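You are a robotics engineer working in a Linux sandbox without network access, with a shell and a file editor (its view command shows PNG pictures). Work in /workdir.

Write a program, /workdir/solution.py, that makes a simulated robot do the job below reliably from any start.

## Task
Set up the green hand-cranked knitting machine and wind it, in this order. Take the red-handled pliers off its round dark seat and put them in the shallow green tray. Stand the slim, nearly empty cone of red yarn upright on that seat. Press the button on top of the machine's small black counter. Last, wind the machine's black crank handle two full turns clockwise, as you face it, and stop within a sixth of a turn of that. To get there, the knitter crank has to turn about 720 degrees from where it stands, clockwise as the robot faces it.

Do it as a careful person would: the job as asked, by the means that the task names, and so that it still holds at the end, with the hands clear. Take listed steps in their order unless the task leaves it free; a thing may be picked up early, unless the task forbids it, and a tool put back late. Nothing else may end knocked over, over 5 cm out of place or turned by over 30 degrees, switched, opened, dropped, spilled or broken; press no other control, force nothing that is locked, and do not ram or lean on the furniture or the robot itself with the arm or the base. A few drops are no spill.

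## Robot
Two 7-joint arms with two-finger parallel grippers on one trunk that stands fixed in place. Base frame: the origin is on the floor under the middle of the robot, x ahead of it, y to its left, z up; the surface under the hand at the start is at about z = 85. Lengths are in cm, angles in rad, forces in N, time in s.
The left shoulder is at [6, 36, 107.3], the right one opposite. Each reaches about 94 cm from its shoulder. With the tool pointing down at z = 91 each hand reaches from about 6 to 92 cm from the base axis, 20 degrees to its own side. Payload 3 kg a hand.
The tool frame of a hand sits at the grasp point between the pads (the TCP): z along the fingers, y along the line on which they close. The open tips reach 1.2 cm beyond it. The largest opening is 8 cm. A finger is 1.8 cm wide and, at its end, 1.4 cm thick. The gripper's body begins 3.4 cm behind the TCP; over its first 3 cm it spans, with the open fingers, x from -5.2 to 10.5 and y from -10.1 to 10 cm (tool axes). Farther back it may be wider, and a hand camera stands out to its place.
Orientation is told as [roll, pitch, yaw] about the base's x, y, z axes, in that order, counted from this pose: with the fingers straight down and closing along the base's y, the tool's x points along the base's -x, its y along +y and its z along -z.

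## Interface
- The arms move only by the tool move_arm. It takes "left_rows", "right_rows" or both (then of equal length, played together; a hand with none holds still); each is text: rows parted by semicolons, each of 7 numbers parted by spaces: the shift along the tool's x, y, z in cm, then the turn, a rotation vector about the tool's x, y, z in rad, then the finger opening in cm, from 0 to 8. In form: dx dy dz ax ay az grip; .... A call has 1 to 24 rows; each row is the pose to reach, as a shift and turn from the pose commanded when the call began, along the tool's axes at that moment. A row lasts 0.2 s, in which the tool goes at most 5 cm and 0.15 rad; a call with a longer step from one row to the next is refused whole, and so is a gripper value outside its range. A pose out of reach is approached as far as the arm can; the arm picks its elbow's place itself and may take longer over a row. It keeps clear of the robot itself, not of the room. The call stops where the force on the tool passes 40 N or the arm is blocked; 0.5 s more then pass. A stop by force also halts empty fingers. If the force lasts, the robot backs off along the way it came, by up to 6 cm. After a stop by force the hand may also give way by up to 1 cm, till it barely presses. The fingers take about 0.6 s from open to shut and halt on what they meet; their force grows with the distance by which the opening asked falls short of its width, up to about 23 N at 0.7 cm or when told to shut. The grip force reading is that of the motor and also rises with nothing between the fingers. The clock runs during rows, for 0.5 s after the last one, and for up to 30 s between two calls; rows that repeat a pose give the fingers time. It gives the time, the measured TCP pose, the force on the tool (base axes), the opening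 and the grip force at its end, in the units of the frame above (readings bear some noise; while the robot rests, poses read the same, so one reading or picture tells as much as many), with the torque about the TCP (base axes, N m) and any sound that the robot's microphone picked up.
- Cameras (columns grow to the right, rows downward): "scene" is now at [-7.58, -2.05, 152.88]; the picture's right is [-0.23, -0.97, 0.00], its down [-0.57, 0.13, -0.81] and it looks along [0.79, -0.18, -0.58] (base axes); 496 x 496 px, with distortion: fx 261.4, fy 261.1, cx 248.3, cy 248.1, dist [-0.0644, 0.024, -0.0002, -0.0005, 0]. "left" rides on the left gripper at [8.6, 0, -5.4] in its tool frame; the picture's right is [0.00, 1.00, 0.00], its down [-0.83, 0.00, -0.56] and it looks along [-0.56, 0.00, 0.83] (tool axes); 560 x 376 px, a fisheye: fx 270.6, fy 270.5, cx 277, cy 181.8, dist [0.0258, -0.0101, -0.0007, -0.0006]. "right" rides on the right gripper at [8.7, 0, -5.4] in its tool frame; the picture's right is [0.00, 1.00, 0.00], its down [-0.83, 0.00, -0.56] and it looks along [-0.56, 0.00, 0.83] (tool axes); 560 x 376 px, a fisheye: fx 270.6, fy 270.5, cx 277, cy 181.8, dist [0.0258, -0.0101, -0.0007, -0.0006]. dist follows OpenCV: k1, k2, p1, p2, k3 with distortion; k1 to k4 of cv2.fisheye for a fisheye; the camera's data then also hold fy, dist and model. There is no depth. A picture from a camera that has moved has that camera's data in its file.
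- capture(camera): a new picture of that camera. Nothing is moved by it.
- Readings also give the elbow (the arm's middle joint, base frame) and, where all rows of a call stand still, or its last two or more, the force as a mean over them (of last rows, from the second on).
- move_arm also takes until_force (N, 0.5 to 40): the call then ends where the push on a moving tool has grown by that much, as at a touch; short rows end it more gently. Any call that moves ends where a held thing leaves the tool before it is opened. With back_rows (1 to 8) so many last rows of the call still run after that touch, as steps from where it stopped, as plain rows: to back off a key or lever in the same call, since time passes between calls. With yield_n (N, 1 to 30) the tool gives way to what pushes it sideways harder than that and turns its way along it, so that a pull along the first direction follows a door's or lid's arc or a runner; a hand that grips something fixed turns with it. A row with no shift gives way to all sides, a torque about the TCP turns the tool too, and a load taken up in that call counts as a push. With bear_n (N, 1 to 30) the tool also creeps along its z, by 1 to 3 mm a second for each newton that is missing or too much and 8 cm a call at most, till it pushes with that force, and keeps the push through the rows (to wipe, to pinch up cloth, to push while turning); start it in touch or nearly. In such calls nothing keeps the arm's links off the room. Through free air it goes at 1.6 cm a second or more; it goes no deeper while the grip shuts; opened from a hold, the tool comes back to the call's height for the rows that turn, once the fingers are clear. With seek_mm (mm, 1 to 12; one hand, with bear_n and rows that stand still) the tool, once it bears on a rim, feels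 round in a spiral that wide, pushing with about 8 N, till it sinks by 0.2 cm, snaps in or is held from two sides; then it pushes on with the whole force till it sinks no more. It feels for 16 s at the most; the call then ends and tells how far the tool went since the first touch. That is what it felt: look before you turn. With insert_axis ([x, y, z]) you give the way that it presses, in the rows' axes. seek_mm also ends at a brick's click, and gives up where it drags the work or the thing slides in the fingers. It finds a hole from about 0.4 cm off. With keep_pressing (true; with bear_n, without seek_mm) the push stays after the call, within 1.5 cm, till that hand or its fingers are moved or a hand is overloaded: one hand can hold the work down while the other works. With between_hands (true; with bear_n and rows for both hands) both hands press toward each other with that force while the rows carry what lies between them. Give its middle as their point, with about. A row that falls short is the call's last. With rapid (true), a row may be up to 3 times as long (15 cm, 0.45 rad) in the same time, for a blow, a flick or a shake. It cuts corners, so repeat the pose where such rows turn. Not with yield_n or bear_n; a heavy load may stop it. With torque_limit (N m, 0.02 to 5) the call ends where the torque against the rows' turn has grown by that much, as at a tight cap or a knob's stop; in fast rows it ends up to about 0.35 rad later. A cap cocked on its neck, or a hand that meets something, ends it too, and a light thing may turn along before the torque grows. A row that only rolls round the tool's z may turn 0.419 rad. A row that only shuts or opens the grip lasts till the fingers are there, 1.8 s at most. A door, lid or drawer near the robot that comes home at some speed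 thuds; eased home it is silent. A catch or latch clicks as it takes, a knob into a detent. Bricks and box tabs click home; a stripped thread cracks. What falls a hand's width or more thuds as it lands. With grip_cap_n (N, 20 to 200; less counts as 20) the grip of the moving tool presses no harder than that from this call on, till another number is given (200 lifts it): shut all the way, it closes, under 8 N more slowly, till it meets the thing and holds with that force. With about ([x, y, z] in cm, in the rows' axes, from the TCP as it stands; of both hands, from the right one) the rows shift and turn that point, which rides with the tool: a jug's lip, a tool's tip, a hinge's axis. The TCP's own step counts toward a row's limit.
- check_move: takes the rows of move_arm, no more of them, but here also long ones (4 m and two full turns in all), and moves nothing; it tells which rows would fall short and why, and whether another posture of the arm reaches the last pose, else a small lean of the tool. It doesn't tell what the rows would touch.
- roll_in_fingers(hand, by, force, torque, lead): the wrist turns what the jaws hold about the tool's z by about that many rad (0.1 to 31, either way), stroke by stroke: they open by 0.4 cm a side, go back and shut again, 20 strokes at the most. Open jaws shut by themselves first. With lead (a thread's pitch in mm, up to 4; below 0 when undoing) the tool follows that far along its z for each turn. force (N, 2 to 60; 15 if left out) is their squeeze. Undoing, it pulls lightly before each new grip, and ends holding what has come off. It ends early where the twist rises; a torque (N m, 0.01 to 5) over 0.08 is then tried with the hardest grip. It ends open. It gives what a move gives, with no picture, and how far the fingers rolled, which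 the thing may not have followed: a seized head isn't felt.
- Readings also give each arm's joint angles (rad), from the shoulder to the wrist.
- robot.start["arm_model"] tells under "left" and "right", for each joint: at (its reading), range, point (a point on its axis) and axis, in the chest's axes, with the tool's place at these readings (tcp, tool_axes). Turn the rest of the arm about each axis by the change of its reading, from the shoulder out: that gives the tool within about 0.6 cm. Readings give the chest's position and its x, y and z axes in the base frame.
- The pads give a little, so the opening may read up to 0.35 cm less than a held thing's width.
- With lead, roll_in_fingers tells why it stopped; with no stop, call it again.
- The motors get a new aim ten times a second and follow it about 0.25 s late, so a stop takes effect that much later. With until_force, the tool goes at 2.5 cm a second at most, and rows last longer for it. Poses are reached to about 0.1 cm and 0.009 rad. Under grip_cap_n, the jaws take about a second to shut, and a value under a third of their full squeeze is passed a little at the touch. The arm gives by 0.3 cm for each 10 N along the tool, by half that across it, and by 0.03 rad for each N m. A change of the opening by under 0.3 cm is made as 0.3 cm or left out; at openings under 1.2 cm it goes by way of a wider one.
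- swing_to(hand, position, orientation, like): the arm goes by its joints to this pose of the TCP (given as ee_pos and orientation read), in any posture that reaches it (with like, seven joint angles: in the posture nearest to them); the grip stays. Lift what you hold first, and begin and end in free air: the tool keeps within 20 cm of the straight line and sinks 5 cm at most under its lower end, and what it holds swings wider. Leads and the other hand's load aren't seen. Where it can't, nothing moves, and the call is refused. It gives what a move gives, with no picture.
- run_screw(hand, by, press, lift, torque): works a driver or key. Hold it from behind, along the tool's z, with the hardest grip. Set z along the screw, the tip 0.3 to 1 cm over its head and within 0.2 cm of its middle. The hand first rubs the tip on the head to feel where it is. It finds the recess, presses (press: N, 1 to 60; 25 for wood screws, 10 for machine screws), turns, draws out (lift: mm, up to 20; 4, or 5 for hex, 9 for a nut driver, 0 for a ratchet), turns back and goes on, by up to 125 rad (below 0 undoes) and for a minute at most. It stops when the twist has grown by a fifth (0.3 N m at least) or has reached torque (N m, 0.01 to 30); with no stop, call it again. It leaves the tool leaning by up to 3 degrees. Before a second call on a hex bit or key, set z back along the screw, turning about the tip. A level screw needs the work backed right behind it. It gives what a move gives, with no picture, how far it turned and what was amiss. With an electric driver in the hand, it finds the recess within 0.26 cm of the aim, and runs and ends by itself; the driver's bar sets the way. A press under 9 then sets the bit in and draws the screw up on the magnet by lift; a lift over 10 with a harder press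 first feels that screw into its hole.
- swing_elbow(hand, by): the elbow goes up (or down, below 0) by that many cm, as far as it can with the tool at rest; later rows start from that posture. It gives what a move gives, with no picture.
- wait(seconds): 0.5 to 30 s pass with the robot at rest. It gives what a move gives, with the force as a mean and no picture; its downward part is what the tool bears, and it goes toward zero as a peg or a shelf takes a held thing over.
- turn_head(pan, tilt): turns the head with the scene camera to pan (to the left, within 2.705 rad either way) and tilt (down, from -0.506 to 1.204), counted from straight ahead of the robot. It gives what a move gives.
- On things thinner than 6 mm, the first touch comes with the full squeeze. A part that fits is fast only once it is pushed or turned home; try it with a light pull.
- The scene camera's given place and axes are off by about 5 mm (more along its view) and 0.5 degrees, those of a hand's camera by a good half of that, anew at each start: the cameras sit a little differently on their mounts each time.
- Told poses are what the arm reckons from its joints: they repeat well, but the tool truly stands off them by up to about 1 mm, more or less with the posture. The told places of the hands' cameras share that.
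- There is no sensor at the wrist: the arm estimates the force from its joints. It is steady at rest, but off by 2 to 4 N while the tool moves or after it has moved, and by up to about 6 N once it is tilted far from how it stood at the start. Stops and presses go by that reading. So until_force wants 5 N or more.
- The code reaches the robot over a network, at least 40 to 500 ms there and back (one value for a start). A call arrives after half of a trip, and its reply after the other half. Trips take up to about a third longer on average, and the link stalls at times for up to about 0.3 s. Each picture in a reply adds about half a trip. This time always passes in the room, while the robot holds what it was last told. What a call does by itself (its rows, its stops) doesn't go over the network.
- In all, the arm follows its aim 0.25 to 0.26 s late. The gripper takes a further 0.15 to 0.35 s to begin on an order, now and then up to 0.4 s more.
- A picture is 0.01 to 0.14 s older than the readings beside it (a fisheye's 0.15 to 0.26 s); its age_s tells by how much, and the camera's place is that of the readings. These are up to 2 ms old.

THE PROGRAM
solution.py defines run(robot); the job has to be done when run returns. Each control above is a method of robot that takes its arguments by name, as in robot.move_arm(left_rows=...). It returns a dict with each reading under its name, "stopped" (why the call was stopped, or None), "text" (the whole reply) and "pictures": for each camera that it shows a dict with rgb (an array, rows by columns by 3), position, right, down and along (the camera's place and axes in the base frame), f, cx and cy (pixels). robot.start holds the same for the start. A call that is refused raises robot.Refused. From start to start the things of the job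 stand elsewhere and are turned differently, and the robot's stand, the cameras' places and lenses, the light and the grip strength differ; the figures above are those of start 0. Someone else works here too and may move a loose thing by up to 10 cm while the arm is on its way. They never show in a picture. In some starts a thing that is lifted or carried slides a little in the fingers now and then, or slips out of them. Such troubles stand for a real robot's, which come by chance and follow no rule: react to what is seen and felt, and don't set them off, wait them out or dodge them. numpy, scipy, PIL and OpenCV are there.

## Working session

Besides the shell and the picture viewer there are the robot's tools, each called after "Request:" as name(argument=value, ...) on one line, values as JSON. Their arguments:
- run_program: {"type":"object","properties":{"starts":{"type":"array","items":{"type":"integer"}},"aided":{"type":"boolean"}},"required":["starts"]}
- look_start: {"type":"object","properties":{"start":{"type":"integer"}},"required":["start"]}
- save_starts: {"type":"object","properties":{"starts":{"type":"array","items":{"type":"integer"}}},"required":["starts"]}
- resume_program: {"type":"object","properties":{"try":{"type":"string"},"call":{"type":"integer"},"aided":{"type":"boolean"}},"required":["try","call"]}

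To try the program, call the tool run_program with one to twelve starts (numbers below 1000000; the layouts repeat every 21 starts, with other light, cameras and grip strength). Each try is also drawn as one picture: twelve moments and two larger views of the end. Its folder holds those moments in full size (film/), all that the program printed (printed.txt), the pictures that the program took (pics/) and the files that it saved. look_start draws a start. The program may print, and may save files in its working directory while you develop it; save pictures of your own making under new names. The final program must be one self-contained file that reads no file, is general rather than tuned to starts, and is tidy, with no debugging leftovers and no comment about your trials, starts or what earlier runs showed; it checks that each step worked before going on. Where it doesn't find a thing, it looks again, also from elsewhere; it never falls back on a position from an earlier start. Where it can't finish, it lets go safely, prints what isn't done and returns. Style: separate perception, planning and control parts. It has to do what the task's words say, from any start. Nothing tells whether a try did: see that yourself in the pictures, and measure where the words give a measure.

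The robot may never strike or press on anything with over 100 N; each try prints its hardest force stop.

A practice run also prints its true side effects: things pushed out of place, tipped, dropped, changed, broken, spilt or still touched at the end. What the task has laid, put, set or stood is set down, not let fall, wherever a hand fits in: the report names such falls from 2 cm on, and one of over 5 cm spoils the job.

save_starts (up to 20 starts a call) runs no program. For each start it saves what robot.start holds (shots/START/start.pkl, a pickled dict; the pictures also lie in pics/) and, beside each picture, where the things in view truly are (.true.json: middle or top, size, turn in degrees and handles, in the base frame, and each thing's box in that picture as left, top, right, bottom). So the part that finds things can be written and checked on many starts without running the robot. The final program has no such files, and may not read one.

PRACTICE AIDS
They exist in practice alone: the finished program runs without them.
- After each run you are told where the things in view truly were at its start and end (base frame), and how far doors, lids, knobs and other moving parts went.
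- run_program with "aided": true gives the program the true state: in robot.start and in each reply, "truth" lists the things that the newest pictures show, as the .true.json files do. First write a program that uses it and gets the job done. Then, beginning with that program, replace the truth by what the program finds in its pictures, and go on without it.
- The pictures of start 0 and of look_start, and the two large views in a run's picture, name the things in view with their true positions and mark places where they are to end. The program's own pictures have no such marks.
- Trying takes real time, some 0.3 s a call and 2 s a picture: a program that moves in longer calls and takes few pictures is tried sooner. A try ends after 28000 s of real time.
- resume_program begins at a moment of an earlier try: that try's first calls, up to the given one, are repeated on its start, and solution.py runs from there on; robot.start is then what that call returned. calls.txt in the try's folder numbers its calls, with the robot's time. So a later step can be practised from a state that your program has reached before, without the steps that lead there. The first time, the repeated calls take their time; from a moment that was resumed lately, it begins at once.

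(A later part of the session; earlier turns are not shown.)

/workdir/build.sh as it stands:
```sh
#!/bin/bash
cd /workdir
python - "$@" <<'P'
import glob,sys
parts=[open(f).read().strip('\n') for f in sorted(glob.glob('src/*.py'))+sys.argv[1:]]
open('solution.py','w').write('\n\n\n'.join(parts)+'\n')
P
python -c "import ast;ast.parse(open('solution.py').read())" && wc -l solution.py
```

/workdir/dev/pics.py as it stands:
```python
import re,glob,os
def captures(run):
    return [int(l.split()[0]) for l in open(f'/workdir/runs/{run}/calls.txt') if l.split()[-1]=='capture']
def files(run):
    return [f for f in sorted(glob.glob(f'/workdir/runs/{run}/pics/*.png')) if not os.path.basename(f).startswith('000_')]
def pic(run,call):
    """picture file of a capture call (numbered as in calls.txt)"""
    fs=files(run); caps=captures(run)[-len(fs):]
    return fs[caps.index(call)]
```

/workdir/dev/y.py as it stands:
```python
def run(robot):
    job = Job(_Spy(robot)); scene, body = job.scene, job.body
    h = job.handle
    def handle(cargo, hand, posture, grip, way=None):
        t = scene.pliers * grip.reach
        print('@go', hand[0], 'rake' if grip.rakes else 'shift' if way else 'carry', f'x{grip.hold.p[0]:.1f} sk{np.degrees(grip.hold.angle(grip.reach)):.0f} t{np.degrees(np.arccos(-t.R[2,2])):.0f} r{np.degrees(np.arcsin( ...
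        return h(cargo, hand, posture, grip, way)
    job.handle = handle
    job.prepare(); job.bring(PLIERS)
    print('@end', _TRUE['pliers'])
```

```bash
cd /workdir && sed -n 292,306p src/c_plan.py && sed -n 1,223p src/a_geometry.py
```

```text
                    depths, np.minimum(openings, OPEN), np.radians(np.arange(-36, 37, 6)),
                    np.radians([0, -4, 4]), (True, False)):
                hold = resting(turn(0, roll) @ aimed(0, pitch, over), site, -depth, opening)
                cost = 2.5 * abs(pitch) + 20 * abs(roll) + 0.8 * (opening < span + 2) + 1.5 * (depths[0] - depth) ** 2
                yield site_cost + cost, Grip(pliers.inverse() * frame * hold, hold, opening,
                                             min(opening, width + 1.5), width, shape, sag)

    def pinches(self, scene, shoulder):
        """Also askew and far from their middle; the fingers turn the pliers as they shut."""
        pliers, shape, propped = scene.pliers, self.shape(0.0), self.propped(scene)
        for (site_cost, site, most_skew, opening), share, half_turn, pitch, roll, over in itertools.product(
                self.PROPPED_PINCHES if propped else self.PINCHES, (0, -0.5, 0.5, -0.65, 0.65, -0.8, 0.8, -1, 1),
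                (0, np.pi), np.radians([0, 15, 25, 35, 42, 47, 51]), np.radians([0, -3, 3, -6, 6]), (True, False)):
            point, skew = pliers(site * X), share * most_skew
            if abs(wrap(pliers.yaw + skew + half_turn - bearing(point - shoulder))) < (1.3 if pitch else np.pi / 2):
"""Set up the hand-cranked knitting machine and wind it.

Pliers from the seat into the tray, the yarn cone onto the seat, the counter's
button pressed, the crank wound two turns clockwise.

Parts: geometry and shapes, perception, planning, control, and the job itself.
Lengths are in cm, angles in rad, forces in N; places are in the base frame.
"""
import itertools
from dataclasses import dataclass, replace
from functools import partial

import cv2
import numpy as np
from scipy.spatial.distance import cdist
from scipy.spatial.transform import Rotation

# =============================================================================
# Geometry and shapes
# =============================================================================

X, _, Z = np.eye(3)
HANDS = ("left", "right")
OTHER = {"left": "right", "right": "left"}
FINGERS_DOWN = np.diag([-1.0, 1.0, -1.0])


def unit(v):
    v = np.asarray(v, float)
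    return v / np.maximum(np.linalg.norm(v, axis=-1, keepdims=True), 1e-9)


def wrap(angle):
    return (angle + np.pi) % (2 * np.pi) - np.pi


def turn(axis, angle):
    """Rotation matrices about the x, y or z axis (0, 1, 2); angle may be an array."""
    angle = np.asarray(angle, float)
    i, j = (axis + 1) % 3, (axis + 2) % 3
    m = np.zeros(angle.shape + (3, 3))
    m[..., axis, axis] = 1
    m[..., i, i] = m[..., j, j] = np.cos(angle)
    m[..., j, i] = np.sin(angle)
    m[..., i, j] = -m[..., j, i]
    return m


def rotvec(matrix):
    return Rotation.from_matrix(matrix).as_rotvec()


def rotation(vector):
    return Rotation.from_rotvec(vector).as_matrix()


def axes_from(z, x):
    """The frame with this z axis whose x axis is nearest to x."""
    z = unit(z)
    x = unit(x - z * np.dot(z, x))
    return np.column_stack([x, np.cross(z, x), z])


def bearing(v):
    return np.arctan2(v[1], v[0])


class Pose:
    """A place p and axes R."""

    def __init__(self, p=(0, 0, 0), R=np.eye(3)):
        self.p, self.R = np.array(p, float), R

    @classmethod
    def flat(cls, x, y, z, yaw):
        return cls((x, y, z), turn(2, yaw))

    def __call__(self, points):
        return np.asarray(points, float) @ self.R.T + self.p

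    def __mul__(self, other):
        return Pose(self(other.p), self.R @ other.R)

    def local(self, points):
        return (np.asarray(points, float) - self.p) @ self.R

    def inverse(self):
        return Pose(-self.p @ self.R, self.R.T)

    def moved(self, shift):
        return Pose(self.p + shift, self.R)

    def backed(self, distance):
        return self.moved(-distance * self.R[:, 2])

    def distance(self, other):
        return np.linalg.norm(self.p - other.p)

    def angle(self, other):
        return np.linalg.norm(rotvec(self.R.T @ other.R))

    @property
    def yaw(self):
        return bearing(self.R[:, 0])


def box(low, high):
    return np.array(list(itertools.product(*zip(low, high))), float)


def rings(profile, centre=(0, 0), count=24):
    """Points of a body of revolution about z, from (height, radius) pairs."""
    a = np.linspace(0, 2 * np.pi, count, endpoint=False)
    return np.vstack([np.column_stack([centre[0] + r * np.cos(a), centre[1] + r * np.sin(a),
                                       np.full(count, z)]) for z, r in profile])


def beads(start, end, count, radius):
    """Spheres (x, y, z, radius) along a line."""
    return np.column_stack([np.linspace(start, end, count), np.full(count, radius)])


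BENCH_Z = 85.0

# The machine, from the point of the bench under the seat's middle: x to its back, y to its left.
PLATE = ((-14.7, -44.7, 0.0), (15.8, 10.7, 1.5))
SEAT_RADIUS, SEAT_TOP = 8.4, 2.1
COUNTER = ((-14.0, -16.85, 1.5), (-10.0, -10.15, 5.8))
BUTTON = np.array([-12.0, -13.5, 7.1])
HEAD_AXIS = (1.0, -27.0)
HEAD_DRUMS = ((0.0, 20.0, 12.0), (19.0, 24.0, 12.0), (24.0, 36.0, 9.5))  # low, high, radius
GEARBOX = ((-17.0, -31.5, 13.0), (-6.0, -22.5, 23.5))
MAST = ((14.0, -14.0, 0.0), (14.0, -14.0, 51.0), (0.0, 0.0, 51.0))
CRANK_AXIS = (-27.0, 18.5)  # y, z
CRANK_RADIUS = 7.0
HANDLE_END, HANDLE_ROOT, HANDLE_RADIUS = -23.0, -16.2, 1.05

# What is built in beside it, in the same axes: the yarn winder on its board, and the next workplace.
BOARD = ((-22.7, 33.0, 0.0), (7.0, 80.0, 1.8))
WINDER = ((-20.3, 43.7, 0.0), (-5.7, 57.3, 15.5))
WINDER_CRANK = ((-21.0, 50.5, 8.0), (-28.0, 50.5, 5.0))
NEIGHBOUR_Y = 60.0
FRONT_STRIP_X = -36.0  # before this lie the bench's edge and odds and ends

# The tray, from the middle of its underside, x along its long side.
TRAY_OUTER, TRAY_INNER, TRAY_FLOOR, TRAY_RIM = (10.65, 7.65), (9.5, 6.5), 0.4, 3.5

# The cone, from the middle of its foot: (height, radius).
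CONE_YARN = ((0.95, 3.15), (2.4, 3.85), (15.3, 2.58), (16.05, 2.2))
CONE_TUBE = ((16.3, 1.65), (17.4, 1.6))
CONE_FOOT = ((0.0, 3.05), (1.3, 3.35))
CONE_HEIGHT, CONE_BALANCE, CONE_BORE = 17.4, 7.8, 1.35
CONE_TAPER = 0.19  # by which it narrows for each cm upward

# The pliers, from their middle, x toward the jaws. They are two halves on a pin.
PLIERS_HANDLE = ((0.9, 1.48, 0.0, 0.88), (-1.2, 1.83, -0.05, 0.73),  # x, y, z, radius
                 (-4.5, 2.09, -0.14, 0.66), (-8.05, 2.03, -0.2, 0.64))
PLIERS_HEAD = ((2.2, 1.2), (7.0, 1.2), (8.65, 0.65))  # x, half width
PLIERS_PIN, PLIERS_WIDEST = 4.45, 0.55  # the pin's x, and the angle to which they open
PLIERS_RISE = 0.8  # of their middle over what they lie on


def pliers_half(side, spread):
    """The pose of the half whose handle lies to a side (1 or -1), with the handles spread by an angle."""
    return Pose(PLIERS_PIN * X, turn(2, -side * spread / 2)) * Pose(-PLIERS_PIN * X)


def handle_point(angle, x):
    """A point of the crank handle's axis; the angle runs clockwise from the bottom."""
    return np.array([x, CRANK_AXIS[0] + CRANK_RADIUS * np.sin(angle),
                     CRANK_AXIS[1] - CRANK_RADIUS * np.cos(angle)])


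def crank_angle(point):
    """The angle at which the crank's handle is nearest to a point in the machine's axes."""
    return np.arctan2(point[1] - CRANK_AXIS[0], CRANK_AXIS[1] - point[2])


def cone_radius(height):
    return np.interp(height, *zip(*(CONE_YARN + CONE_TUBE)))


def is_level(pliers):
    return pliers.R[2, 2] > 0.999


def upright(cone):
    return cone.R[2, 2] > np.cos(0.45)


def surface_under(points, machine, tray=None):
    """Height of the seat, plate, board, tray floor or bench at some places."""
    places = machine.local(points)[..., :2]
    on_seat = np.linalg.norm(places, axis=-1) < SEAT_RADIUS
    on_plate, on_board = (((places > low[:2]) & (places < high[:2])).all(-1) for low, high in (PLATE, BOARD))
    in_tray = tray is not None and (np.abs(tray.local(points)[..., :2]) < TRAY_INNER).all(-1)
    return machine.p[2] + np.select([on_seat, on_plate, on_board, in_tray],
                                    [SEAT_TOP, PLATE[1][2], BOARD[1][2], TRAY_FLOOR])


def standing_cone(x, y, machine):
    return Pose((x, y, surface_under((x, y, 0), machine)))


def lying_cone(x, y, yaw, machine):
    """The cone at rest on its side, with its centre of mass over a place and its top toward a bearing."""
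    heights = np.linspace(CONE_YARN[1][0], CONE_YARN[2][0], 27)[:, None]
    radii, round_it = cone_radius(heights), np.linspace(-1, 1, 9)
    skin = np.stack(np.broadcast_arrays(heights - CONE_BALANCE, radii * np.sin(round_it), 0.0), -1)
    needs = (surface_under(Pose.flat(x, y, 0, yaw)(skin), machine) + radii * np.cos(round_it)).max(1)
    slopes = np.linspace(-0.4, 0.4, 81)
    levels = (needs[:, None] - slopes * (heights - CONE_BALANCE)).max(0)
    tilt = np.pi / 2 - np.arctan(slopes[levels.argmin()])
    return Pose((x, y, levels.min()), turn(2, yaw) @ turn(1, tilt)) * Pose(-CONE_BALANCE * Z)


def propped_cone(x, y, yaw, tilt, machine):
    """The cone on the edge of its foot, tilted toward a bearing, with its centre of mass over a place."""
    cone = Pose((x, y, 0), turn(2, yaw) @ turn(1, tilt)) * Pose(-CONE_BALANCE * Z)
    if upright(cone):
        cone = cone * Pose(R=turn(2, -yaw))
    skin = cone(rings(CONE_FOOT + CONE_YARN))
    return cone.moved((surface_under(skin, machine) - skin[:, 2]).max() * Z)
```

```bash
cd /workdir && ls runs | tail -15; ls runs/047* | head -30; cat dev/calls.sh; cat dev/sheet.py; cat dev/rim.py; cat dev/lib.py; cat dev/pl9.py; cat dev/pl7.py
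```

```text
046_start148
046_start149
046_start150
047_start151
047_start152
047_start153
047_start154
047_start155
047_start156
047_start157
047_start158
047_start159
047_start165
047_start169
047_start171
runs/047_start151:
calls.txt
film
film.png
pics
printed.txt
solution.py

runs/047_start152:
calls.txt
film
film.png
pics
printed.txt
solution.py

runs/047_start153:
calls.txt
film
film.png
pics
printed.txt
solution.py

runs/047_start154:
calls.txt
film
film.png
pics
printed.txt
sed -n "$2,$3p" runs/$1/calls.txt | sed 's/ s move_arm/m/; s/ s capture/C/; s/ s swing_to/s/; s/ s wait/W/; s/ s turn_head/H/' | tr '\n' ';'; echo
import sys; sys.path.insert(0,'/workdir/dev')
from pics import pic
import cv2, numpy as np
run=sys.argv[1]; ims=[]
for c in sys.argv[2:]:
    im=cv2.resize(cv2.imread(pic(run,int(c))),(380,255),interpolation=cv2.INTER_AREA); cv2.putText(im,c,(30,30),0,0.9,(255,0,255),2); ims.append(im)
while len(ims)%4: ims.append(ims[0]*0)
cv2.imwrite('/tmp/show.png', np.vstack([np.hstack(ims[i:i+4]) for i in range(0,len(ims),4)]))


# ---- development only: recovery drill for pliers dropped near the tray's rim ----
def run(robot):
    job = Job(_Spy(robot)); body, scene = job.body, job.scene
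    rng = np.random.default_rng(int(abs(robot.start['pictures']['scene']['f']) * 1000) + int(robot.start['pictures']['scene']['rgb'].sum()))
    count = []; h = job.handle
    def handle(cargo, hand, posture, grip, way=None):
        count.append(('S' if way else 'C') + f'{grip.hold.p[0]:.0f}' + ('h' if grip.width < 2 and not way else '') + (f'~{grip.sag:.0f}' if grip.sag else '')); print('go', count[-1], _TRUE['pliers'], _ps(scene.pliers), _TRUE['passed sample tray'] if 'passed sample tray' in _TRUE else '')
        return h(cargo, hand, posture, grip, way)
    job.handle = handle
    job.prepare(); job.bring(PLIERS)
    for k in range(4):
        plan = job.mover.best_plan(lambda p: p.transfer(PLIERS), 0)
        if plan is None: print('@no re-pick'); break
        hand, posture, grip = plan
        job.mover.go(hand, posture)
        if not job.grasp(hand, PLIERS, grip): job.let_go(hand, PLIERS, grip); job.review(PLIERS, hand, False); continue
        top = body.tool(hand).moved(4.9 * Z); body.reach(hand, top)
        room = job.mover.planner(hand).room('pliers')
        for _ in range(300):
            way = turn(2, rng.uniform(-0.7, 0.7)) @ unit((scene.machine.p - top.p) * (1, 1, 0))
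            end = Pose(top.p + rng.uniform(4, 17) * way, turn(2, rng.uniform(-0.9, 0.9)) @ top.R)
            path = line(top, end) + [end.moved(2 * way)] + [end.moved(-2 * way * i) for i in (1, 2)]
            over = np.abs(scene.tray.local(along([end], grip.load)[0][:, :3])[:, :2]) < TRAY_INNER
            if 0.1 < over.all(1).mean() < 0.75 and room.clearance(along(path, np.vstack([grip.load, HAND_SPHERES]))).min() > 0.7 and job.mover.planner(hand).can_follow(path, 'pliers'): break
        else: print('@no drop site'); end = top
        t_before = _TRUE['passed sample tray']
        body.reach(hand, end.moved(2 * way)); o = body.tool(hand)
        body._play(hand, [(*o.local(o.p - way * d + up * Z), 0, 0, 0, g) for d, up, g in ((1.5, 0, 6.5), (3, 0, 6.5), (4.5, 1, 6.5), (5, 4, 6.5), (5, 6, 0), (5, 6, 0), (5, 6, 0))])
        body.held_width(hand); scene.pliers = job.resting_under(hand, grip); job.let_go(hand, PLIERS, grip)
        count[:] = []; n = body.robot.n
        def moved(a, b): return f'{np.linalg.norm(np.subtract(a[0], b[0])):.1f}/{abs(a[1] - b[1]):.0f}'
        try:
            job.review(PLIERS, hand, False); tr, t_drop = _TRUE['pliers'], _TRUE['passed sample tray']
            print(f'@n{n} at {scene.tray.local(tr[0]).round(0)} t{tr[2]} tray {moved(t_before, t_drop)}')
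            job.plan_for = lambda c, a: Job.plan_for(job, c, a + 1)
            job.bring(PLIERS)
            print(f'@ok {" ".join(count)} t{_TRUE["pliers"][2]} tray {moved(t_drop, _TRUE["passed sample tray"])}')
        except Unfinished as e:
            print(f'@FAIL {" ".join(count)} {e}'); break
    job.clear_hands()
import glob,pickle,json,sys,time
import numpy as np
np.set_printoptions(precision=2,suppress=True,linewidth=200)
for _f in sorted(glob.glob('/workdir/src/*.py')): exec(compile(open(_f).read(),_f,'exec'))
def load(s):
    d=pickle.load(open(f'/workdir/shots/{s}/start.pkl','rb')); T={}
    for c in ['scene','left','right']:
        for t in json.load(open(f'/workdir/shots/{s}/pics/000_{c}.true.json'))['things']:
            T[t['name']+('_top' if 'top' in t else '')]=t
    return d,T
def tool_of(d,h): return Pose(d[h+'_ee_pos'],Rotation.from_euler('xyz',d[h+'_orientation']).as_matrix()@FINGERS_DOWN)
def views(d): return {c:View(p,None if c=='scene' else tool_of(d,c)) for c,p in d['pictures'].items()}
def true_poses(T):
    m=Pose([*T['knitter supply seat_top']['top'][:2],85]); t=T['passed sample tray_top']; tray=Pose.flat(*t['top'][:2],85,np.radians(t['yaw']))
    c=Pose([*T['nearly empty cone']['centre'][:2],85]); p=T['pliers']; pl=Pose.flat(*p['centre'],np.radians(p['yaw']))*Pose([0,.75,0])
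    return m,tray,c,pl
def picview(f,gap=8.0):
    p=json.load(open(f.replace('.png','.json'))); p['rgb']=cv2.imread(f)[:,:,::-1].copy(); v=View(p)
    if v.fisheye:
        Rc=axes_from(np.array([-.563,0,.8265]),Y); R=v.camera.R@Rc.T; v.tool=Pose(v.camera.p-R@[8.6,0,-5.4],R); v.gap=gap
    return v
def overlay(w,parts):
    im=w.rgb[:,:,::-1].copy(); im[~w.seen]//=2; L=w.paint(parts)[0]; e=(L!=np.roll(L,1,0))|(L!=np.roll(L,1,1)); im[e]=(0,255,255); return cv2.resize(im,(330,330))
def setup(s):
    d,T=load(s); m,tray,c,pl=true_poses(T); pl.p[2]=87.9
    sc=Scene(m,tray,c,pl,0.0,0.0); arms={h:Arm(h,d['arm_model'][h],d['chest position']) for h in HANDS}
    P={h:Planner(arms[h],PARKED.copy(),sc,arms[o].spheres(PARKED,HAND_SPHERES)) for h,o in (HANDS,HANDS[::-1])}
    return sc,P
def desc(t): return f'tilt {np.degrees(np.arccos(-t.R[2,2])):.0f} hd {np.degrees(bearing(t.R[:,2])):.0f} side {np.degrees(np.arcsin(t.R[2,1])):.0f}'

def tilted_cone(x, y, z, yaw, tilt): return Pose((x, y, z), turn(2, yaw) @ turn(1, tilt)) * Pose(-CONE_HEIGHT / 2 * Z)
exec(open('dev/lib.py').read())
for a in sys.argv[1:]:
    s,dx,dy,dyaw=eval(a); sc,P=setup(s); sc.pliers=Pose(sc.pliers.p+(dx,dy,0),turn(2,np.radians(dyaw))@sc.pliers.R); t0=time.time()
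    dr=[(r[0],h,r) for h in HANDS if (r:=P[h].shift(PLIERS))]
    if not dr: print(a,'NONE',round(time.time()-t0),flush=True); continue
    c,h,(_,q,g,sl)=min(dr,key=lambda x:x[0]); t=sc.pliers*g.reach; new=t*sl[-1]*g.hold.inverse()
    print(a,h,f'cost {c:.1f} site {g.hold.p} w {g.width:.1f} skew {np.degrees(g.hold.angle(g.reach)):.0f}',desc(t),'q4',q[3].round(2),'->',new.p[:2],round(np.degrees(new.yaw)),f'{time.time()-t0:.0f}s',flush=True)
exec(open('dev/lib.py').read())
for s in map(int,sys.argv[1:]):
    sc,P=setup(s); o=f'{s}:'
    for cargo in (PLIERS,CONE):
      for k in range(4):
        t0=time.time(); tr=[(r[0],h,r) for h in HANDS if (r:=P[h].transfer(cargo))]
        tr=min(tr,key=lambda x:x[0]) if tr else None
        if tr and (k or cargo is CONE or np.hypot(*tr[2][2].hold.p[:2])<1.5):
            h=tr[1]; _,q,g=tr[2]; tool=getattr(sc,cargo.name)*g.reach; p=P[h]
            p.posture=p.arm.follow(q[None],cargo.approach(tool))[0][-1][0]
            legs=p.delivery(cargo,g,tool); p.posture=PARKED.copy()
            o+=f' {cargo.name} {h[0]} x{g.hold.p[0]:.1f}'
            if legs is None: o+=' HOIST'
            else:
                low=along(legs[1][-1:],g.load)[0]; o+=f' h{(low[:,2]-low[:,3]).min()-85:.1f} n{len(legs[1])} ({time.time()-t0:.0f}s) |'
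                setattr(sc,cargo.name,legs[2][-1]*g.hold.inverse())
            break
        dr=[(r[0],h,r) for h in HANDS if (r:=P[h].shift(cargo))]
        if not dr: o+=' NONE'; break
        c,h,(_,q,g,sl)=min(dr,key=lambda x:x[0]); new=getattr(sc,cargo.name)*g.reach*sl[-1]*g.hold.inverse()
        o+=f' drag {h[0]};'
        if cargo is PLIERS: new.p[2]=surface_under(new(X),sc.machine)+.8
        setattr(sc,cargo.name,new)
    print(o,flush=True)
```

```bash
cd /workdir && cat runs/047_start151/printed.txt | head; wc -l runs/047_start151/calls.txt; head -5 runs/047_start151/calls.txt; grep -n -i "stop\|force" runs/047_start151/calls.txt | head; bash dev/calls.sh 047_start151 1 200
```

```text
153 runs/047_start151/calls.txt
1 2.1 s swing_to
2 3.9 s swing_to
3 5.6 s swing_to
4 6.8 s swing_to
5 8.2 s swing_to
1 2.1s;2 3.9s;3 5.6s;4 6.8s;5 8.2s;6 9.5H;7 9.6C;8 13.1s;9 13.2C;10 16.5s;11 19.2s;12 21.2s;13 21.3C;14 25.2s;15 28.0s;16 28.1C;17 32.2s;18 34.5s;19 36.7s;20 39.0s;21 40.7s;22 43.1s;23 45.0s;24 47.3s;25 49.2s;26 50.0m;27 50.1C;28 51.8m;29 51.9C;30 54.8m;31 57.8m;32 59.3m;33 60.7m;34 62.2m;35 64.0m;36 65.6m;37 65.7C;38 68.4s;39 69.2m;40 69.3C;41 70.8m;42 70.9C;43 74.0m;44 77.0m;45 78.0m;46 79.5m;47 84.1m;48 84.2C;49 86.5m;50 88.4m;51 89.5m;52 90.9m;53 92.7m;54 94.1m;55 94.2C;56 97.1s;57 98.7s;58 99.5m;59 99.6C;60 101.3m;61 101.4C;62 105.5m;63 107.9m;64 109.3m;65 111.5m;66 111.6C;67 113.4m;68 113.5C;69 115.4m;70 115.5C;71 117.4m;72 117.5C;73 119.3m;74 119.4C;75 121.3m;76 121.4C;77 123.3m;78 123.4C;79 125.2m;80 125.3C;81 127.3m;82 127.5C;83 129.1m;84 129.2C;85 130.8m;86 130.9C;87 132.7m;88 132.8C;89 134.2m;90 134.3C;91 135.9m;92 137.8m;93 139.0m;94 140.4m;95 142.9m;96 143.0C;97 145.1s;98 146.9s;99 148.8s;100 150.1s;101 151.5s;102 152.3m;103 152.4C;104 154.5m;105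 158.4m;106 159.2m;107 160.0m;108 160.8m;109 161.7m;110 162.5m;111 163.3m;112 164.1m;113 164.9m;114 166.5m;115 169.1m;116 171.8s;117 173.7s;118 175.9s;119 177.9s;120 178.8m;121 178.9C;122 182.1m;123 183.1m;124 187.7m;125 187.8C;126 193.3m;127 194.3m;128 199.7m;129 202.3m;130 202.4C;131 207.9m;132 208.9m;133 214.3m;134 216.9m;135 217.0C;136 222.5m;137 223.5m;138 229.1m;139 231.7m;140 231.8C;141 237.3m;142 238.3m;143 242.7m;144 242.8C;145 244.3m;146 244.4C;147 246.2s;148 248.2s;149 250.0s;150 251.2H;151 251.3C;152 254.2H;153 254.3C;
```

View /workdir/runs/047_start151/film.png

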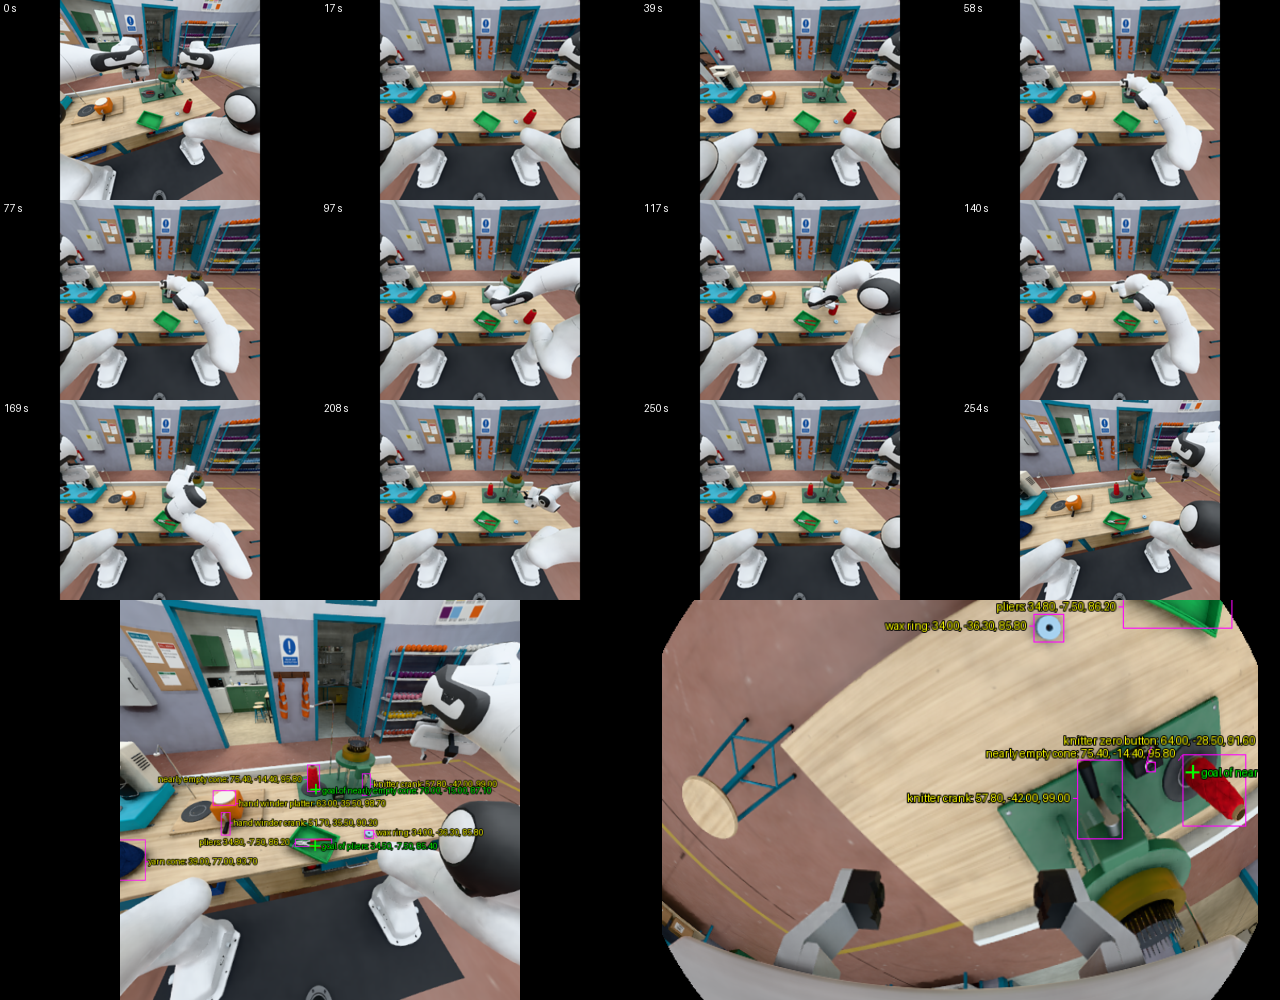

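```bash
cd /workdir && ./build.sh dev/dbg.py dev/y.py
```

```text
2238 solution.py
```

Request:
run_program(starts=[151], aided=true)

```text
start 151: the program ran to its end; ended at 80 s after 47 calls; force stops 0; side effects: none; picture: runs/048_start151/film.png
truly, at the start (base frame, cm): pliers middle [77.7, -13.9, 87.9], turned 76.0 degrees; passed sample tray top [34.5, -7.5, 85.4], turned 52.0 degrees; nearly empty cone middle [34.4, -47.6, 93.7], turned 149.0 degrees; knitter supply seat top [76.0, -15.0, 87.1], turned -90.0 degrees; knitter zero button middle [64.0, -28.5, 91.6], slid to -0.0 (shut 0.0, open 0.4); knitter crank middle [57.8, -42.0, 99.0], turned to 0.0 degrees (shut 0.0, open 360.0); wax ring middle [34.0, -36.3, 85.8], turned 90.0 degrees; knitter cam ring middle [77.0, -42.1, 110.3], turned to 0.0 degrees (shut 0.0, open 360.0); passed sample tray middle [34.5, -7.5, 86.7], turned 52.0 degrees
truly, at the end (base frame, cm): pliers middle [34.5, -7.3, 86.2], turned 80.0 degrees; passed sample tray top [34.6, -7.5, 85.4], turned 52.0 degrees; nearly empty cone middle [34.4, -47.6, 93.7], turned 149.0 degrees; knitter supply seat top [76.0, -15.0, 87.1], turned -90.0 degrees; knitter zero button middle [64.0, -28.5, 91.6], slid to -0.0 (shut 0.0, open 0.4); knitter crank middle [57.8, -42.0, 99.0], turned to 0.0 degrees (shut 0.0, open 360.0); passed sample tray middle [34.6, -7.5, 86.7], turned 52.0 degrees; wax ring middle [34.0, -36.3, 85.8], turned 90.0 degrees; guides drawer middle [44.2, -30.0, 70.7], slid to 0.0 (shut 0.0, open 36.0); yarn cone middle [39.0, 77.0, 93.7], turned -99.0 degrees; hand winder platter middle [63.0, 35.5, 98.7], turned to 0.0 degrees (shut 0.0, open 360.0); hand winder crank middle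 [51.7, 35.5, 90.2], turned to 0.0 degrees (shut 0.0, open 360.0)
truly, parts that move: knitter zero button slides from 0 (shut) to 4 (open) mm: -0 at the start, -0 to -0 on the way, -0 at the end; knitter crank turns from 0 (shut) to 360 (open) degrees: 0 at the start, 0 to 0 on the way, 0 at the end; knitter cam ring turns from 0 (shut) to 360 (open) degrees: 0 at the start, 0 to 0 on the way, 0 at the end; hand winder platter turns from 0 (shut) to 360 (open) degrees: 0 at the start, 0 to 0 on the way, 0 at the end; hand winder crank turns from 0 (shut) to 360 (open) degrees: 0 at the start, 0 to 0 on the way, 0 at the end; guides drawer slides from 0 (shut) to 360 (open) mm: 0 at the start, 0 to 0 on the way, 0 at the end
@go r carry x0.2 sk0 t0 r0 sp0.01 ([77.7, -13.9, 87.9], 76.0, 1) | !rise @end ([34.5, -7.3, 86.2], 80.0, 1) |
```

```bash
cd /workdir && cut -c1-230 runs/048_start151/log.txt | head -90; python dev/sheet.py 047_start151 9 13 16 27 29 37 40 42 48 55 59 61
```

```text
   #1 swing_to l n=1 t=2.1 p=[30.25, 14.31, 126.95] o=[0.049, -0.045, 0.019] F=[1.0, 1.3, 0.4] gap=8.01/0.0 q=[ 0.63 -0.7   0.09  2.2  -0.01  1.64  0.72] d=0.01
   #2 swing_to l n=1 t=3.9 p=[38.39, 33.09, 127.03] o=[0.03, -0.014, 0.286] F=[0.0, 0.6, 0.8] gap=8.01/0.1 q=[ 0.04 -0.7   0.05  2.2  -0.    1.64  0.36] d=0.00
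   #3 swing_to l n=1 t=5.6 p=[33.73, 53.06, 127.02] o=[-0.002, 0.0, 0.55] F=[1.1, 2.6, -0.4] gap=8.01/0.1 q=[-0.54 -0.7  -0.01  2.2  -0.01  1.64  0.01] d=0.01
   #4 swing_to r n=1 t=6.8 p=[37.46, -44.17, 127.0] o=[0.0, -0.002, -0.01] F=[-0.1, 0.3, -0.3] gap=8.01/0.1 q=[-0.16 -0.7  -0.06  2.2  -0.04  1.64 -0.2 ] d=0.01
   #5 swing_to r n=1 t=8.2 p=[33.74, -52.98, 127.04] o=[0.002, -0.002, -0.553] F=[0.1, 0.6, 0.6] gap=8.01/0.1 q=[-0.53 -0.7  -0.01  2.2  -0.01  1.64  0.01] d=0.02
   #6 turn_head r n=1 t=9.5 p=[33.75, -52.97, 127.04] o=[0.0, -0.002, -0.55] F=[0.4, 0.7, -0.5] gap=8.01/0.1
   #7 capture scene
      true pliers [77.7, -13.9, 87.9] 76.0 1
      true nearly empty cone [34.4, -47.6, 93.7] 149.0 0
spot cone True mid [ 35.93 -46.25  93.7 ] tilt 0 to 0 
spot tray True [35.56 -6.44 85.  ] rpy [ 0.  0. 52.] 
   #8 swing_to r n=1 t=13.1 p=[29.83, -55.15, 110.41] o=[0.002, 0.019, 0.969] F=[-0.8, 1.5, 0.1] gap=8.01/0.1 q=[-0.52 -0.82 -0.12  2.69 -0.11  1.27 -1.54] d=0.01
   #9 capture right
spot cone True mid [ 34.32 -47.53  93.7 ] tilt 0 to 0 
search cone -> None (0.2s)
   #10 swing_to r n=1 t=16.5 p=[33.7, -53.01, 127.07] o=[0.004, 0.0, -0.55] F=[-1.5, 0.4, -0.6] gap=8.01/0.1 q=[-0.54 -0.7  -0.01  2.2  -0.    1.64  0.01] d=0.01
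   #11 swing_to l n=1 t=18.4 p=[48.16, 26.99, 119.04] o=[0.019, 0.26, -0.203] F=[0.6, 2.3, 0.7] gap=8.01/0.1 q=[ 0.17 -0.24  0.04  1.98 -0.01  1.65  0.01] d=0.00
   #12 swing_to l n=1 t=20.4 p=[35.04, -5.86, 105.42] o=[0.002, 0.52, -0.96] F=[0.6, -0.3, 1.9] gap=8.01/0.1 q=[ 0.89  0.23  0.08  1.77 -0.01  1.66  0.02] d=0.00
   #13 capture left
      true passed sample tray [34.5, -7.5, 86.7] 52.0 0
spot tray True [34.62 -7.75 85.  ] rpy [ 0.  0. 52.] 
search tray -> None (0.4s)
   #14 swing_to l n=1 t=23.7 p=[54.3, -14.06, 100.53] o=[0.196, 0.0, -2.361] F=[0.3, 0.8, 0.6] gap=8.01/0.0 q=[ 0.73  0.41  0.09  1.73 -0.05  0.81 -1.53] d=0.05
   #15 swing_to l n=1 t=26.5 p=[69.98, -12.74, 104.35] o=[0.002, 0.92, 2.494] F=[-1.0, 0.7, 0.6] gap=8.01/0.0 q=[ 0.62  0.59  0.01  1.7  -0.17 -0.07 -2.99] d=0.13
   #16 capture left
refine_machine  -> (True, '[ 75.76 -14.44  85.  ] rpy [0. 0. 0.]') (0.0s)
spot pliers True [ 76.68 -13.35  87.9 ] rpy [ 0.  0. 76.] spread 0.01
best_plan  0 -> ('right', array([ 0.76,  0.81, -0.7 ,  1.2 ,  0.51,  1.3 , -1.25]), ['grip [0.2 0.  0.6] op 8.0 w 4.9']) (1.5s)
@go r carry x0.2 sk0 t0 r0 sp0.01 ([77.7, -13.9, 87.9], 76.0, 1)
   #17 swing_to l n=1 t=30.5 p=[55.68, -1.84, 122.32] o=[0.0, 0.92, 2.496] F=[-0.1, 2.2, -0.5] gap=8.01/0.2 q=[ 0.49 -0.16  0.16  2.25  0.08  0.13 -3.2 ] d=0.03
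   #18 swing_to l n=1 t=32.7 p=[58.01, 21.5, 131.7] o=[0.541, 0.298, -2.283] F=[1.0, 0.8, -0.3] gap=8.01/0.0 q=[ 0.16 -0.38  0.09  2.06  0.04  0.85 -2.13] d=0.02
   #19 swing_to l n=1 t=35.1 p=[43.23, 40.34, 139.96] o=[0.274, -0.143, -0.934] F=[1.5, 1.7, 0.6] gap=8.01/0.1 q=[-0.21 -0.62  0.06  1.89  0.03  1.56 -1.07] d=0.01
   #20 swing_to l n=1 t=37.3 p=[18.37, 43.6, 145.02] o=[-0.002, -0.002, 0.552] F=[0.1, 1.8, 1.5] gap=8.01/0.0 q=[-0.53 -0.84 -0.01  1.71 -0.    2.28  0.01] d=0.02
   #21 swing_to l n=1 t=39.0 p=[33.69, 52.96, 127.04] o=[-0.002, 0.001, 0.55] F=[0.1, 1.8, -0.2] gap=8.01/0.0 q=[-0.53 -0.7  -0.01  2.2  -0.01  1.64  0.01] d=0.02
   #22 swing_to r n=1 t=41.5 p=[58.73, -30.87, 118.74] o=[-0.431, -0.171, 0.562] F=[-2.9, -1.7, -1.7] gap=8.01/0.1 q=[-0.26 -0.3   0.4   2.19 -0.26  0.92 -0.26] d=0.01
   #23 swing_to r n=1 t=43.3 p=[48.55, 13.33, 110.91] o=[-0.662, -0.352, 1.91] F=[-1.4, 1.1, 0.1] gap=8.01/0.1 q=[ 0.12  0.07  0.71  2.19 -0.47  0.18 -0.55] d=0.12
   #24 swing_to r n=1 t=45.4 p=[70.82, -5.18, 101.1] o=[-0.197, -0.176, 1.347] F=[-2.1, 1.5, 0.8] gap=8.01/0.1 q=[ 0.41  0.44  0.03  1.69  0.    0.74 -0.89] d=0.03
   #25 swing_to r n=1 t=47.2 p=[76.67, -13.07, 100.51] o=[0.0, 0.002, 1.335] F=[-0.9, -0.4, -2.3] gap=8.01/0.0 q=[ 0.73  0.79 -0.64  1.2   0.46  1.29 -1.23] d=0.06
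   #26 move_arm r n=1 t=48.1 p=[76.77, -13.18, 100.51] o=[0.0, 0.002, 1.334] F=[-1.2, -1.0, -0.7] gap=8.01/0.1
   #27 capture right
spot pliers True [ 76.93 -13.51  87.9 ] rpy [ 0.  0. 76.] spread 0.00
   #28 move_arm r n=5 t=49.9 p=[76.98, -13.33, 92.49] o=[0.004, -0.007, 1.316] F=[-0.7, 3.0, -0.6] gap=8.01/0.1
   #29 capture right
spot pliers True [ 76.93 -13.39  87.9 ] rpy [ 0.  0. 76.] spread 0.00
   #30 move_arm r n=11 t=53.0 p=[77.04, -13.21, 88.51] o=[-0.003, 0.002, 1.322] F=[-0.9, 0.2, -0.9] gap=8.01/0.0
   #31 move_arm r n=11 t=56.0 p=[77.05, -13.21, 88.53] o=[-0.003, 0.002, 1.322] F=[-0.8, 0.8, -1.0] gap=4.86/13.2
   #32 move_arm r n=2 t=57.5 p=[77.05, -13.21, 88.53] o=[-0.003, 0.002, 1.322] F=[-0.7, 0.8, -1.0] gap=4.83/21.8
grasp right pliers  -> True (0.2s)
   #33 move_arm r n=3 t=58.9 p=[76.99, -13.21, 91.52] o=[-0.003, 0.002, 1.322] F=[-1.6, 0.6, -3.2] gap=4.83/22.3
   #34 move_arm r n=22 t=63.9 p=[34.27, -6.68, 91.62] o=[0.002, 0.005, 1.374] F=[1.3, 0.4, -3.1] gap=4.8/21.2
   #35 capture right
      true pliers [34.9, -7.5, 90.8] 78.0 6
tray_unmoved  -> False (0.0s)
land_pliers right   -> False (0.0s)
   #36 move_arm r n=5 t=65.7 p=[34.27, -6.76, 101.99] o=[-0.002, 0.002, 1.375] F=[-0.9, 1.7, -3.8] gap=4.8/21.9
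rise right 10.379999999999995 -> None (0.0s)
   #37 capture right
      true pliers [34.9, -7.6, 101.2] 78.0 6
spot tray True [34.25 -7.56 85.  ] rpy [ 0.  0. 53.] 
   #38 move_arm r n=7 t=68.0 p=[34.31, -6.7, 91.54] o=[-0.002, 0.0, 1.375] F=[-1.4, 0.9, -1.5] gap=4.8/22.0
   #39 move_arm r n=8 t=70.2 p=[33.83, -6.6, 91.57] o=[-0.002, -0.002, 1.402] F=[-1.2, -0.8, -2.9] gap=4.8/21.6
   #40 capture right
      true pliers [34.5, -7.4, 90.7] 79.0 6
tray_unmoved  -> True (0.0s)
   #41 move_arm r n=4 t=72.6 p=[33.86, -6.56, 87.63] o=[0.0, -0.002, 1.402] F=[-1.4, 1.5, -3.9] gap=4.8/21.5
   #42 move_arm r n=12 t=74.2 p=[33.92, -6.53, 87.13] o=[0.0, -0.002, 1.402] F=[-0.8, 0.0, -3.1] gap=4.8/21.5 STOP stopped in row 5 (right hand): the force on the tool changed by as much as was asked; the commanded pose now lies o
   #43 move_arm r n=10 t=75.3 p=[33.93, -6.54, 87.14] o=[0.004, 0.002, 1.4] F=[-1.3, 0.7, -3.0] gap=4.8/21.1 STOP stopped in row 3 (right hand): the force on the tool changed by as much as was asked; the commanded pose now lies on
land_pliers right   -> True (0.0s)
carry right pliers  -> True (0.5s)
   #44 move_arm r n=2 t=76.5 p=[33.93, -6.51, 87.15] o=[0.002, 0.002, 1.4] F=[-1.0, 0.9, -0.4] gap=6.39/0.1
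   #45 move_arm r n=6 t=78.4 p=[33.89, -6.49, 99.08] o=[0.002, 0.002, 1.4] F=[-2.3, 0.3, -1.2] gap=6.39/0.1
   #46 move_arm r n=2 t=79.6 p=[33.91, -6.5, 99.07] o=[0.002, 0.002, 1.4] F=[-2.2, 0.0, -1.0] gap=7.98/0.1
let_go right pliers  -> None (0.0s)
   #47 capture right
      true pliers [34.5, -7.3, 86.2] 80.0 1
      true passed sample tray [34.6, -7.5, 86.7] 52.0 0
spot pliers True [33.81 -6.79 86.2 ] rpy [ 0.  0. 80.] spread 0.00
tray_unmoved  -> True (0.0s)
@end ([34.5, -7.3, 86.2], 80.0, 1)
```

View /tmp/show.png

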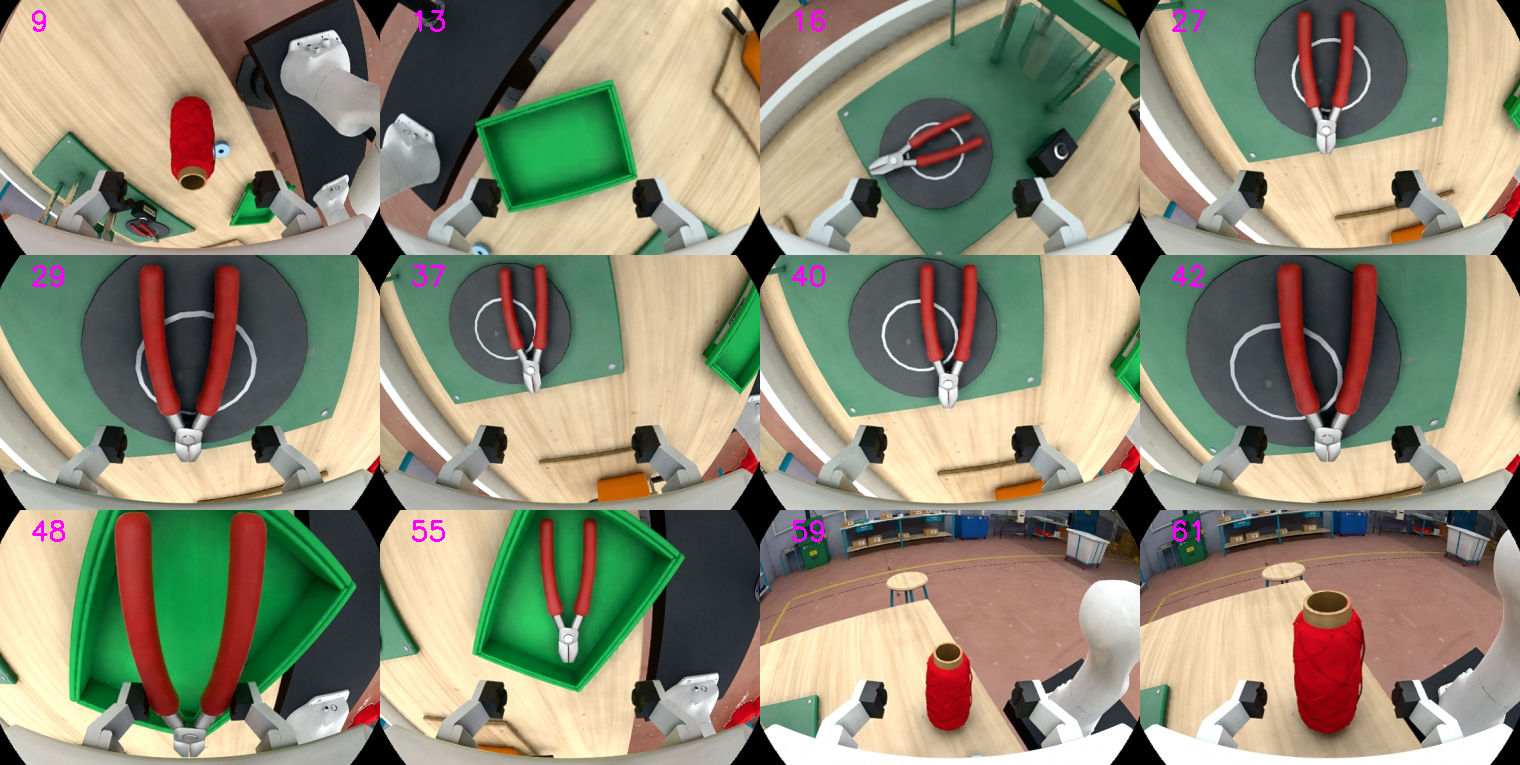

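```bash
cd /workdir && ./build.sh dev/dbg.py; python dev/sheet.py 047_start151 66 90 96 103 121 125 130 135 140 144 146 151
```

```text
2226 solution.py
```

View /tmp/show.png

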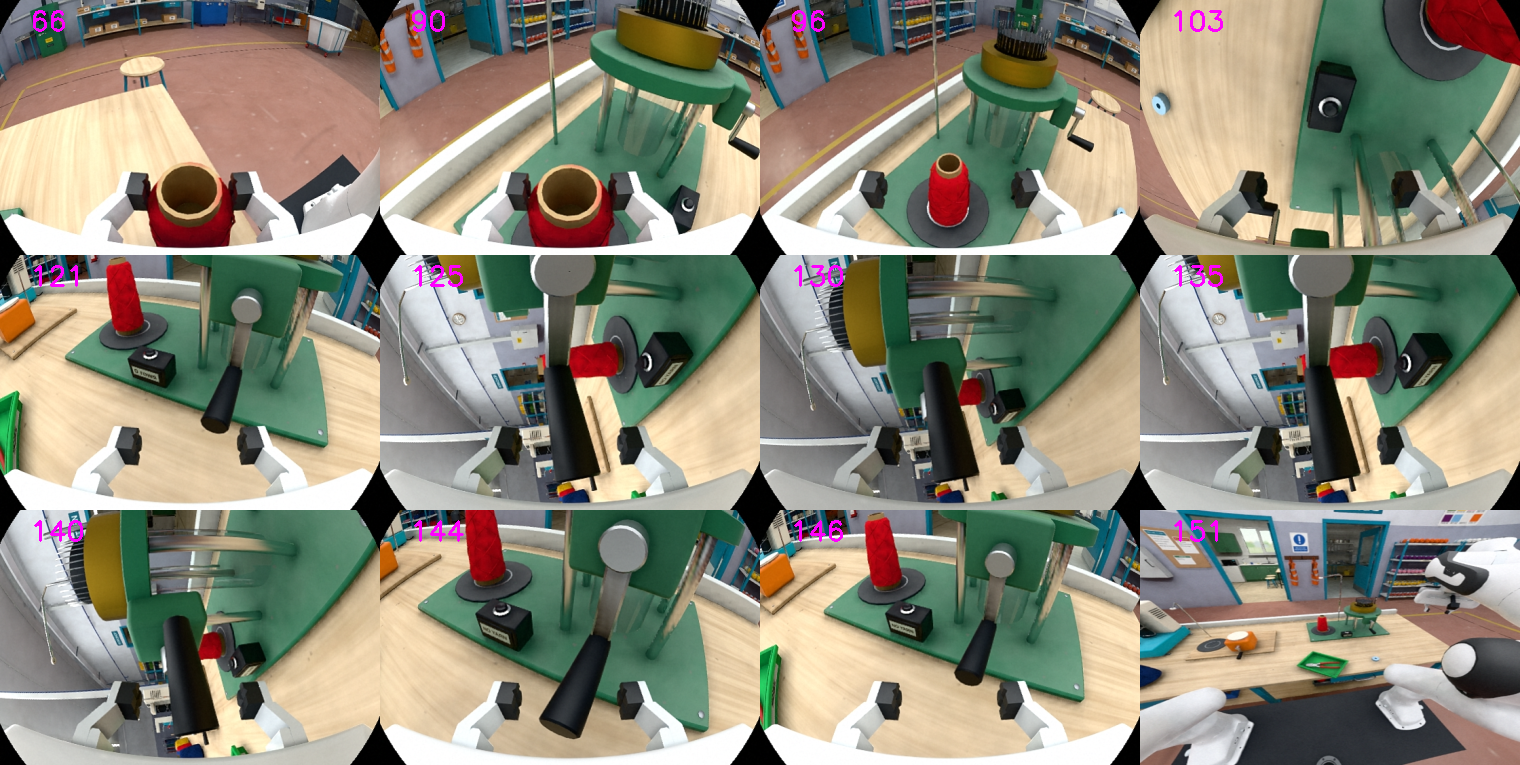

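Request:
run_program(starts=[151], aided=true)

```text
start 151: the program ran to its end; ended at 455 s after 273 calls; force stops 1, the hardest at 40 N; side effects: none; picture: runs/049_start151/film.png
truly, at the start (base frame, cm): pliers middle [77.7, -13.9, 87.9], turned 76.0 degrees; passed sample tray top [34.5, -7.5, 85.4], turned 52.0 degrees; nearly empty cone middle [34.4, -47.6, 93.7], turned 149.0 degrees; knitter supply seat top [76.0, -15.0, 87.1], turned -90.0 degrees; knitter zero button middle [64.0, -28.5, 91.6], slid to -0.0 (shut 0.0, open 0.4); knitter crank middle [57.8, -42.0, 99.0], turned to 0.0 degrees (shut 0.0, open 360.0); wax ring middle [34.0, -36.3, 85.8], turned 90.0 degrees; knitter cam ring middle [77.0, -42.1, 110.3], turned to 0.0 degrees (shut 0.0, open 360.0); passed sample tray middle [34.5, -7.5, 86.7], turned 52.0 degrees
truly, at the end (base frame, cm): pliers middle [32.0, -6.6, 86.2], turned 67.0 degrees; passed sample tray top [31.4, -6.5, 85.4], turned 45.0 degrees; nearly empty cone middle [75.8, -14.3, 95.8], turned -131.0 degrees; knitter supply seat top [76.0, -15.0, 87.1], turned -90.0 degrees; knitter zero button middle [64.0, -28.5, 91.6], slid to -0.0 (shut 0.0, open 0.4); knitter crank middle [57.8, -41.8, 99.0], turned to 721.6 degrees (shut 0.0, open 360.0); yarn cone middle [39.0, 77.0, 93.7], turned -99.0 degrees; hand winder platter middle [63.0, 35.5, 98.7], turned to 0.0 degrees (shut 0.0, open 360.0); hand winder crank middle [51.7, 35.5, 90.2], turned to 0.0 degrees (shut 0.0, open 360.0); wax ring middle [34.0, -36.3, 85.8], turned 90.0 degrees
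truly, parts that move: knitter zero button slides from 0 (shut) to 4 (open) mm: -0 at the start, -0 to 4 on the way, -0 at the end; knitter crank turns from 0 (shut) to 360 (open) degrees: 0 at the start, 0 to 721.6 on the way, 721.6 at the end; knitter cam ring turns from 0 (shut) to 360 (open) degrees: 0 at the start, 0 to 0 on the way, 0 at the end; hand winder platter turns from 0 (shut) to 360 (open) degrees: 0 at the start, 0 to 0 on the way, 0 at the end; hand winder crank turns from 0 (shut) to 360 (open) degrees: 0 at the start, 0 to 0 on the way, 0 at the end; guides drawer slides from 0 (shut) to 360 (open) mm: 0 at the start, 0 to 0 on the way, 0 at the end
#34 LOST | !carry !grasp #58 LOST | #81 LOST | !carry !grasp #146 STOP stopped in row 7 (right hand): the force on the tool passed its limit at 40 N (the re |
```

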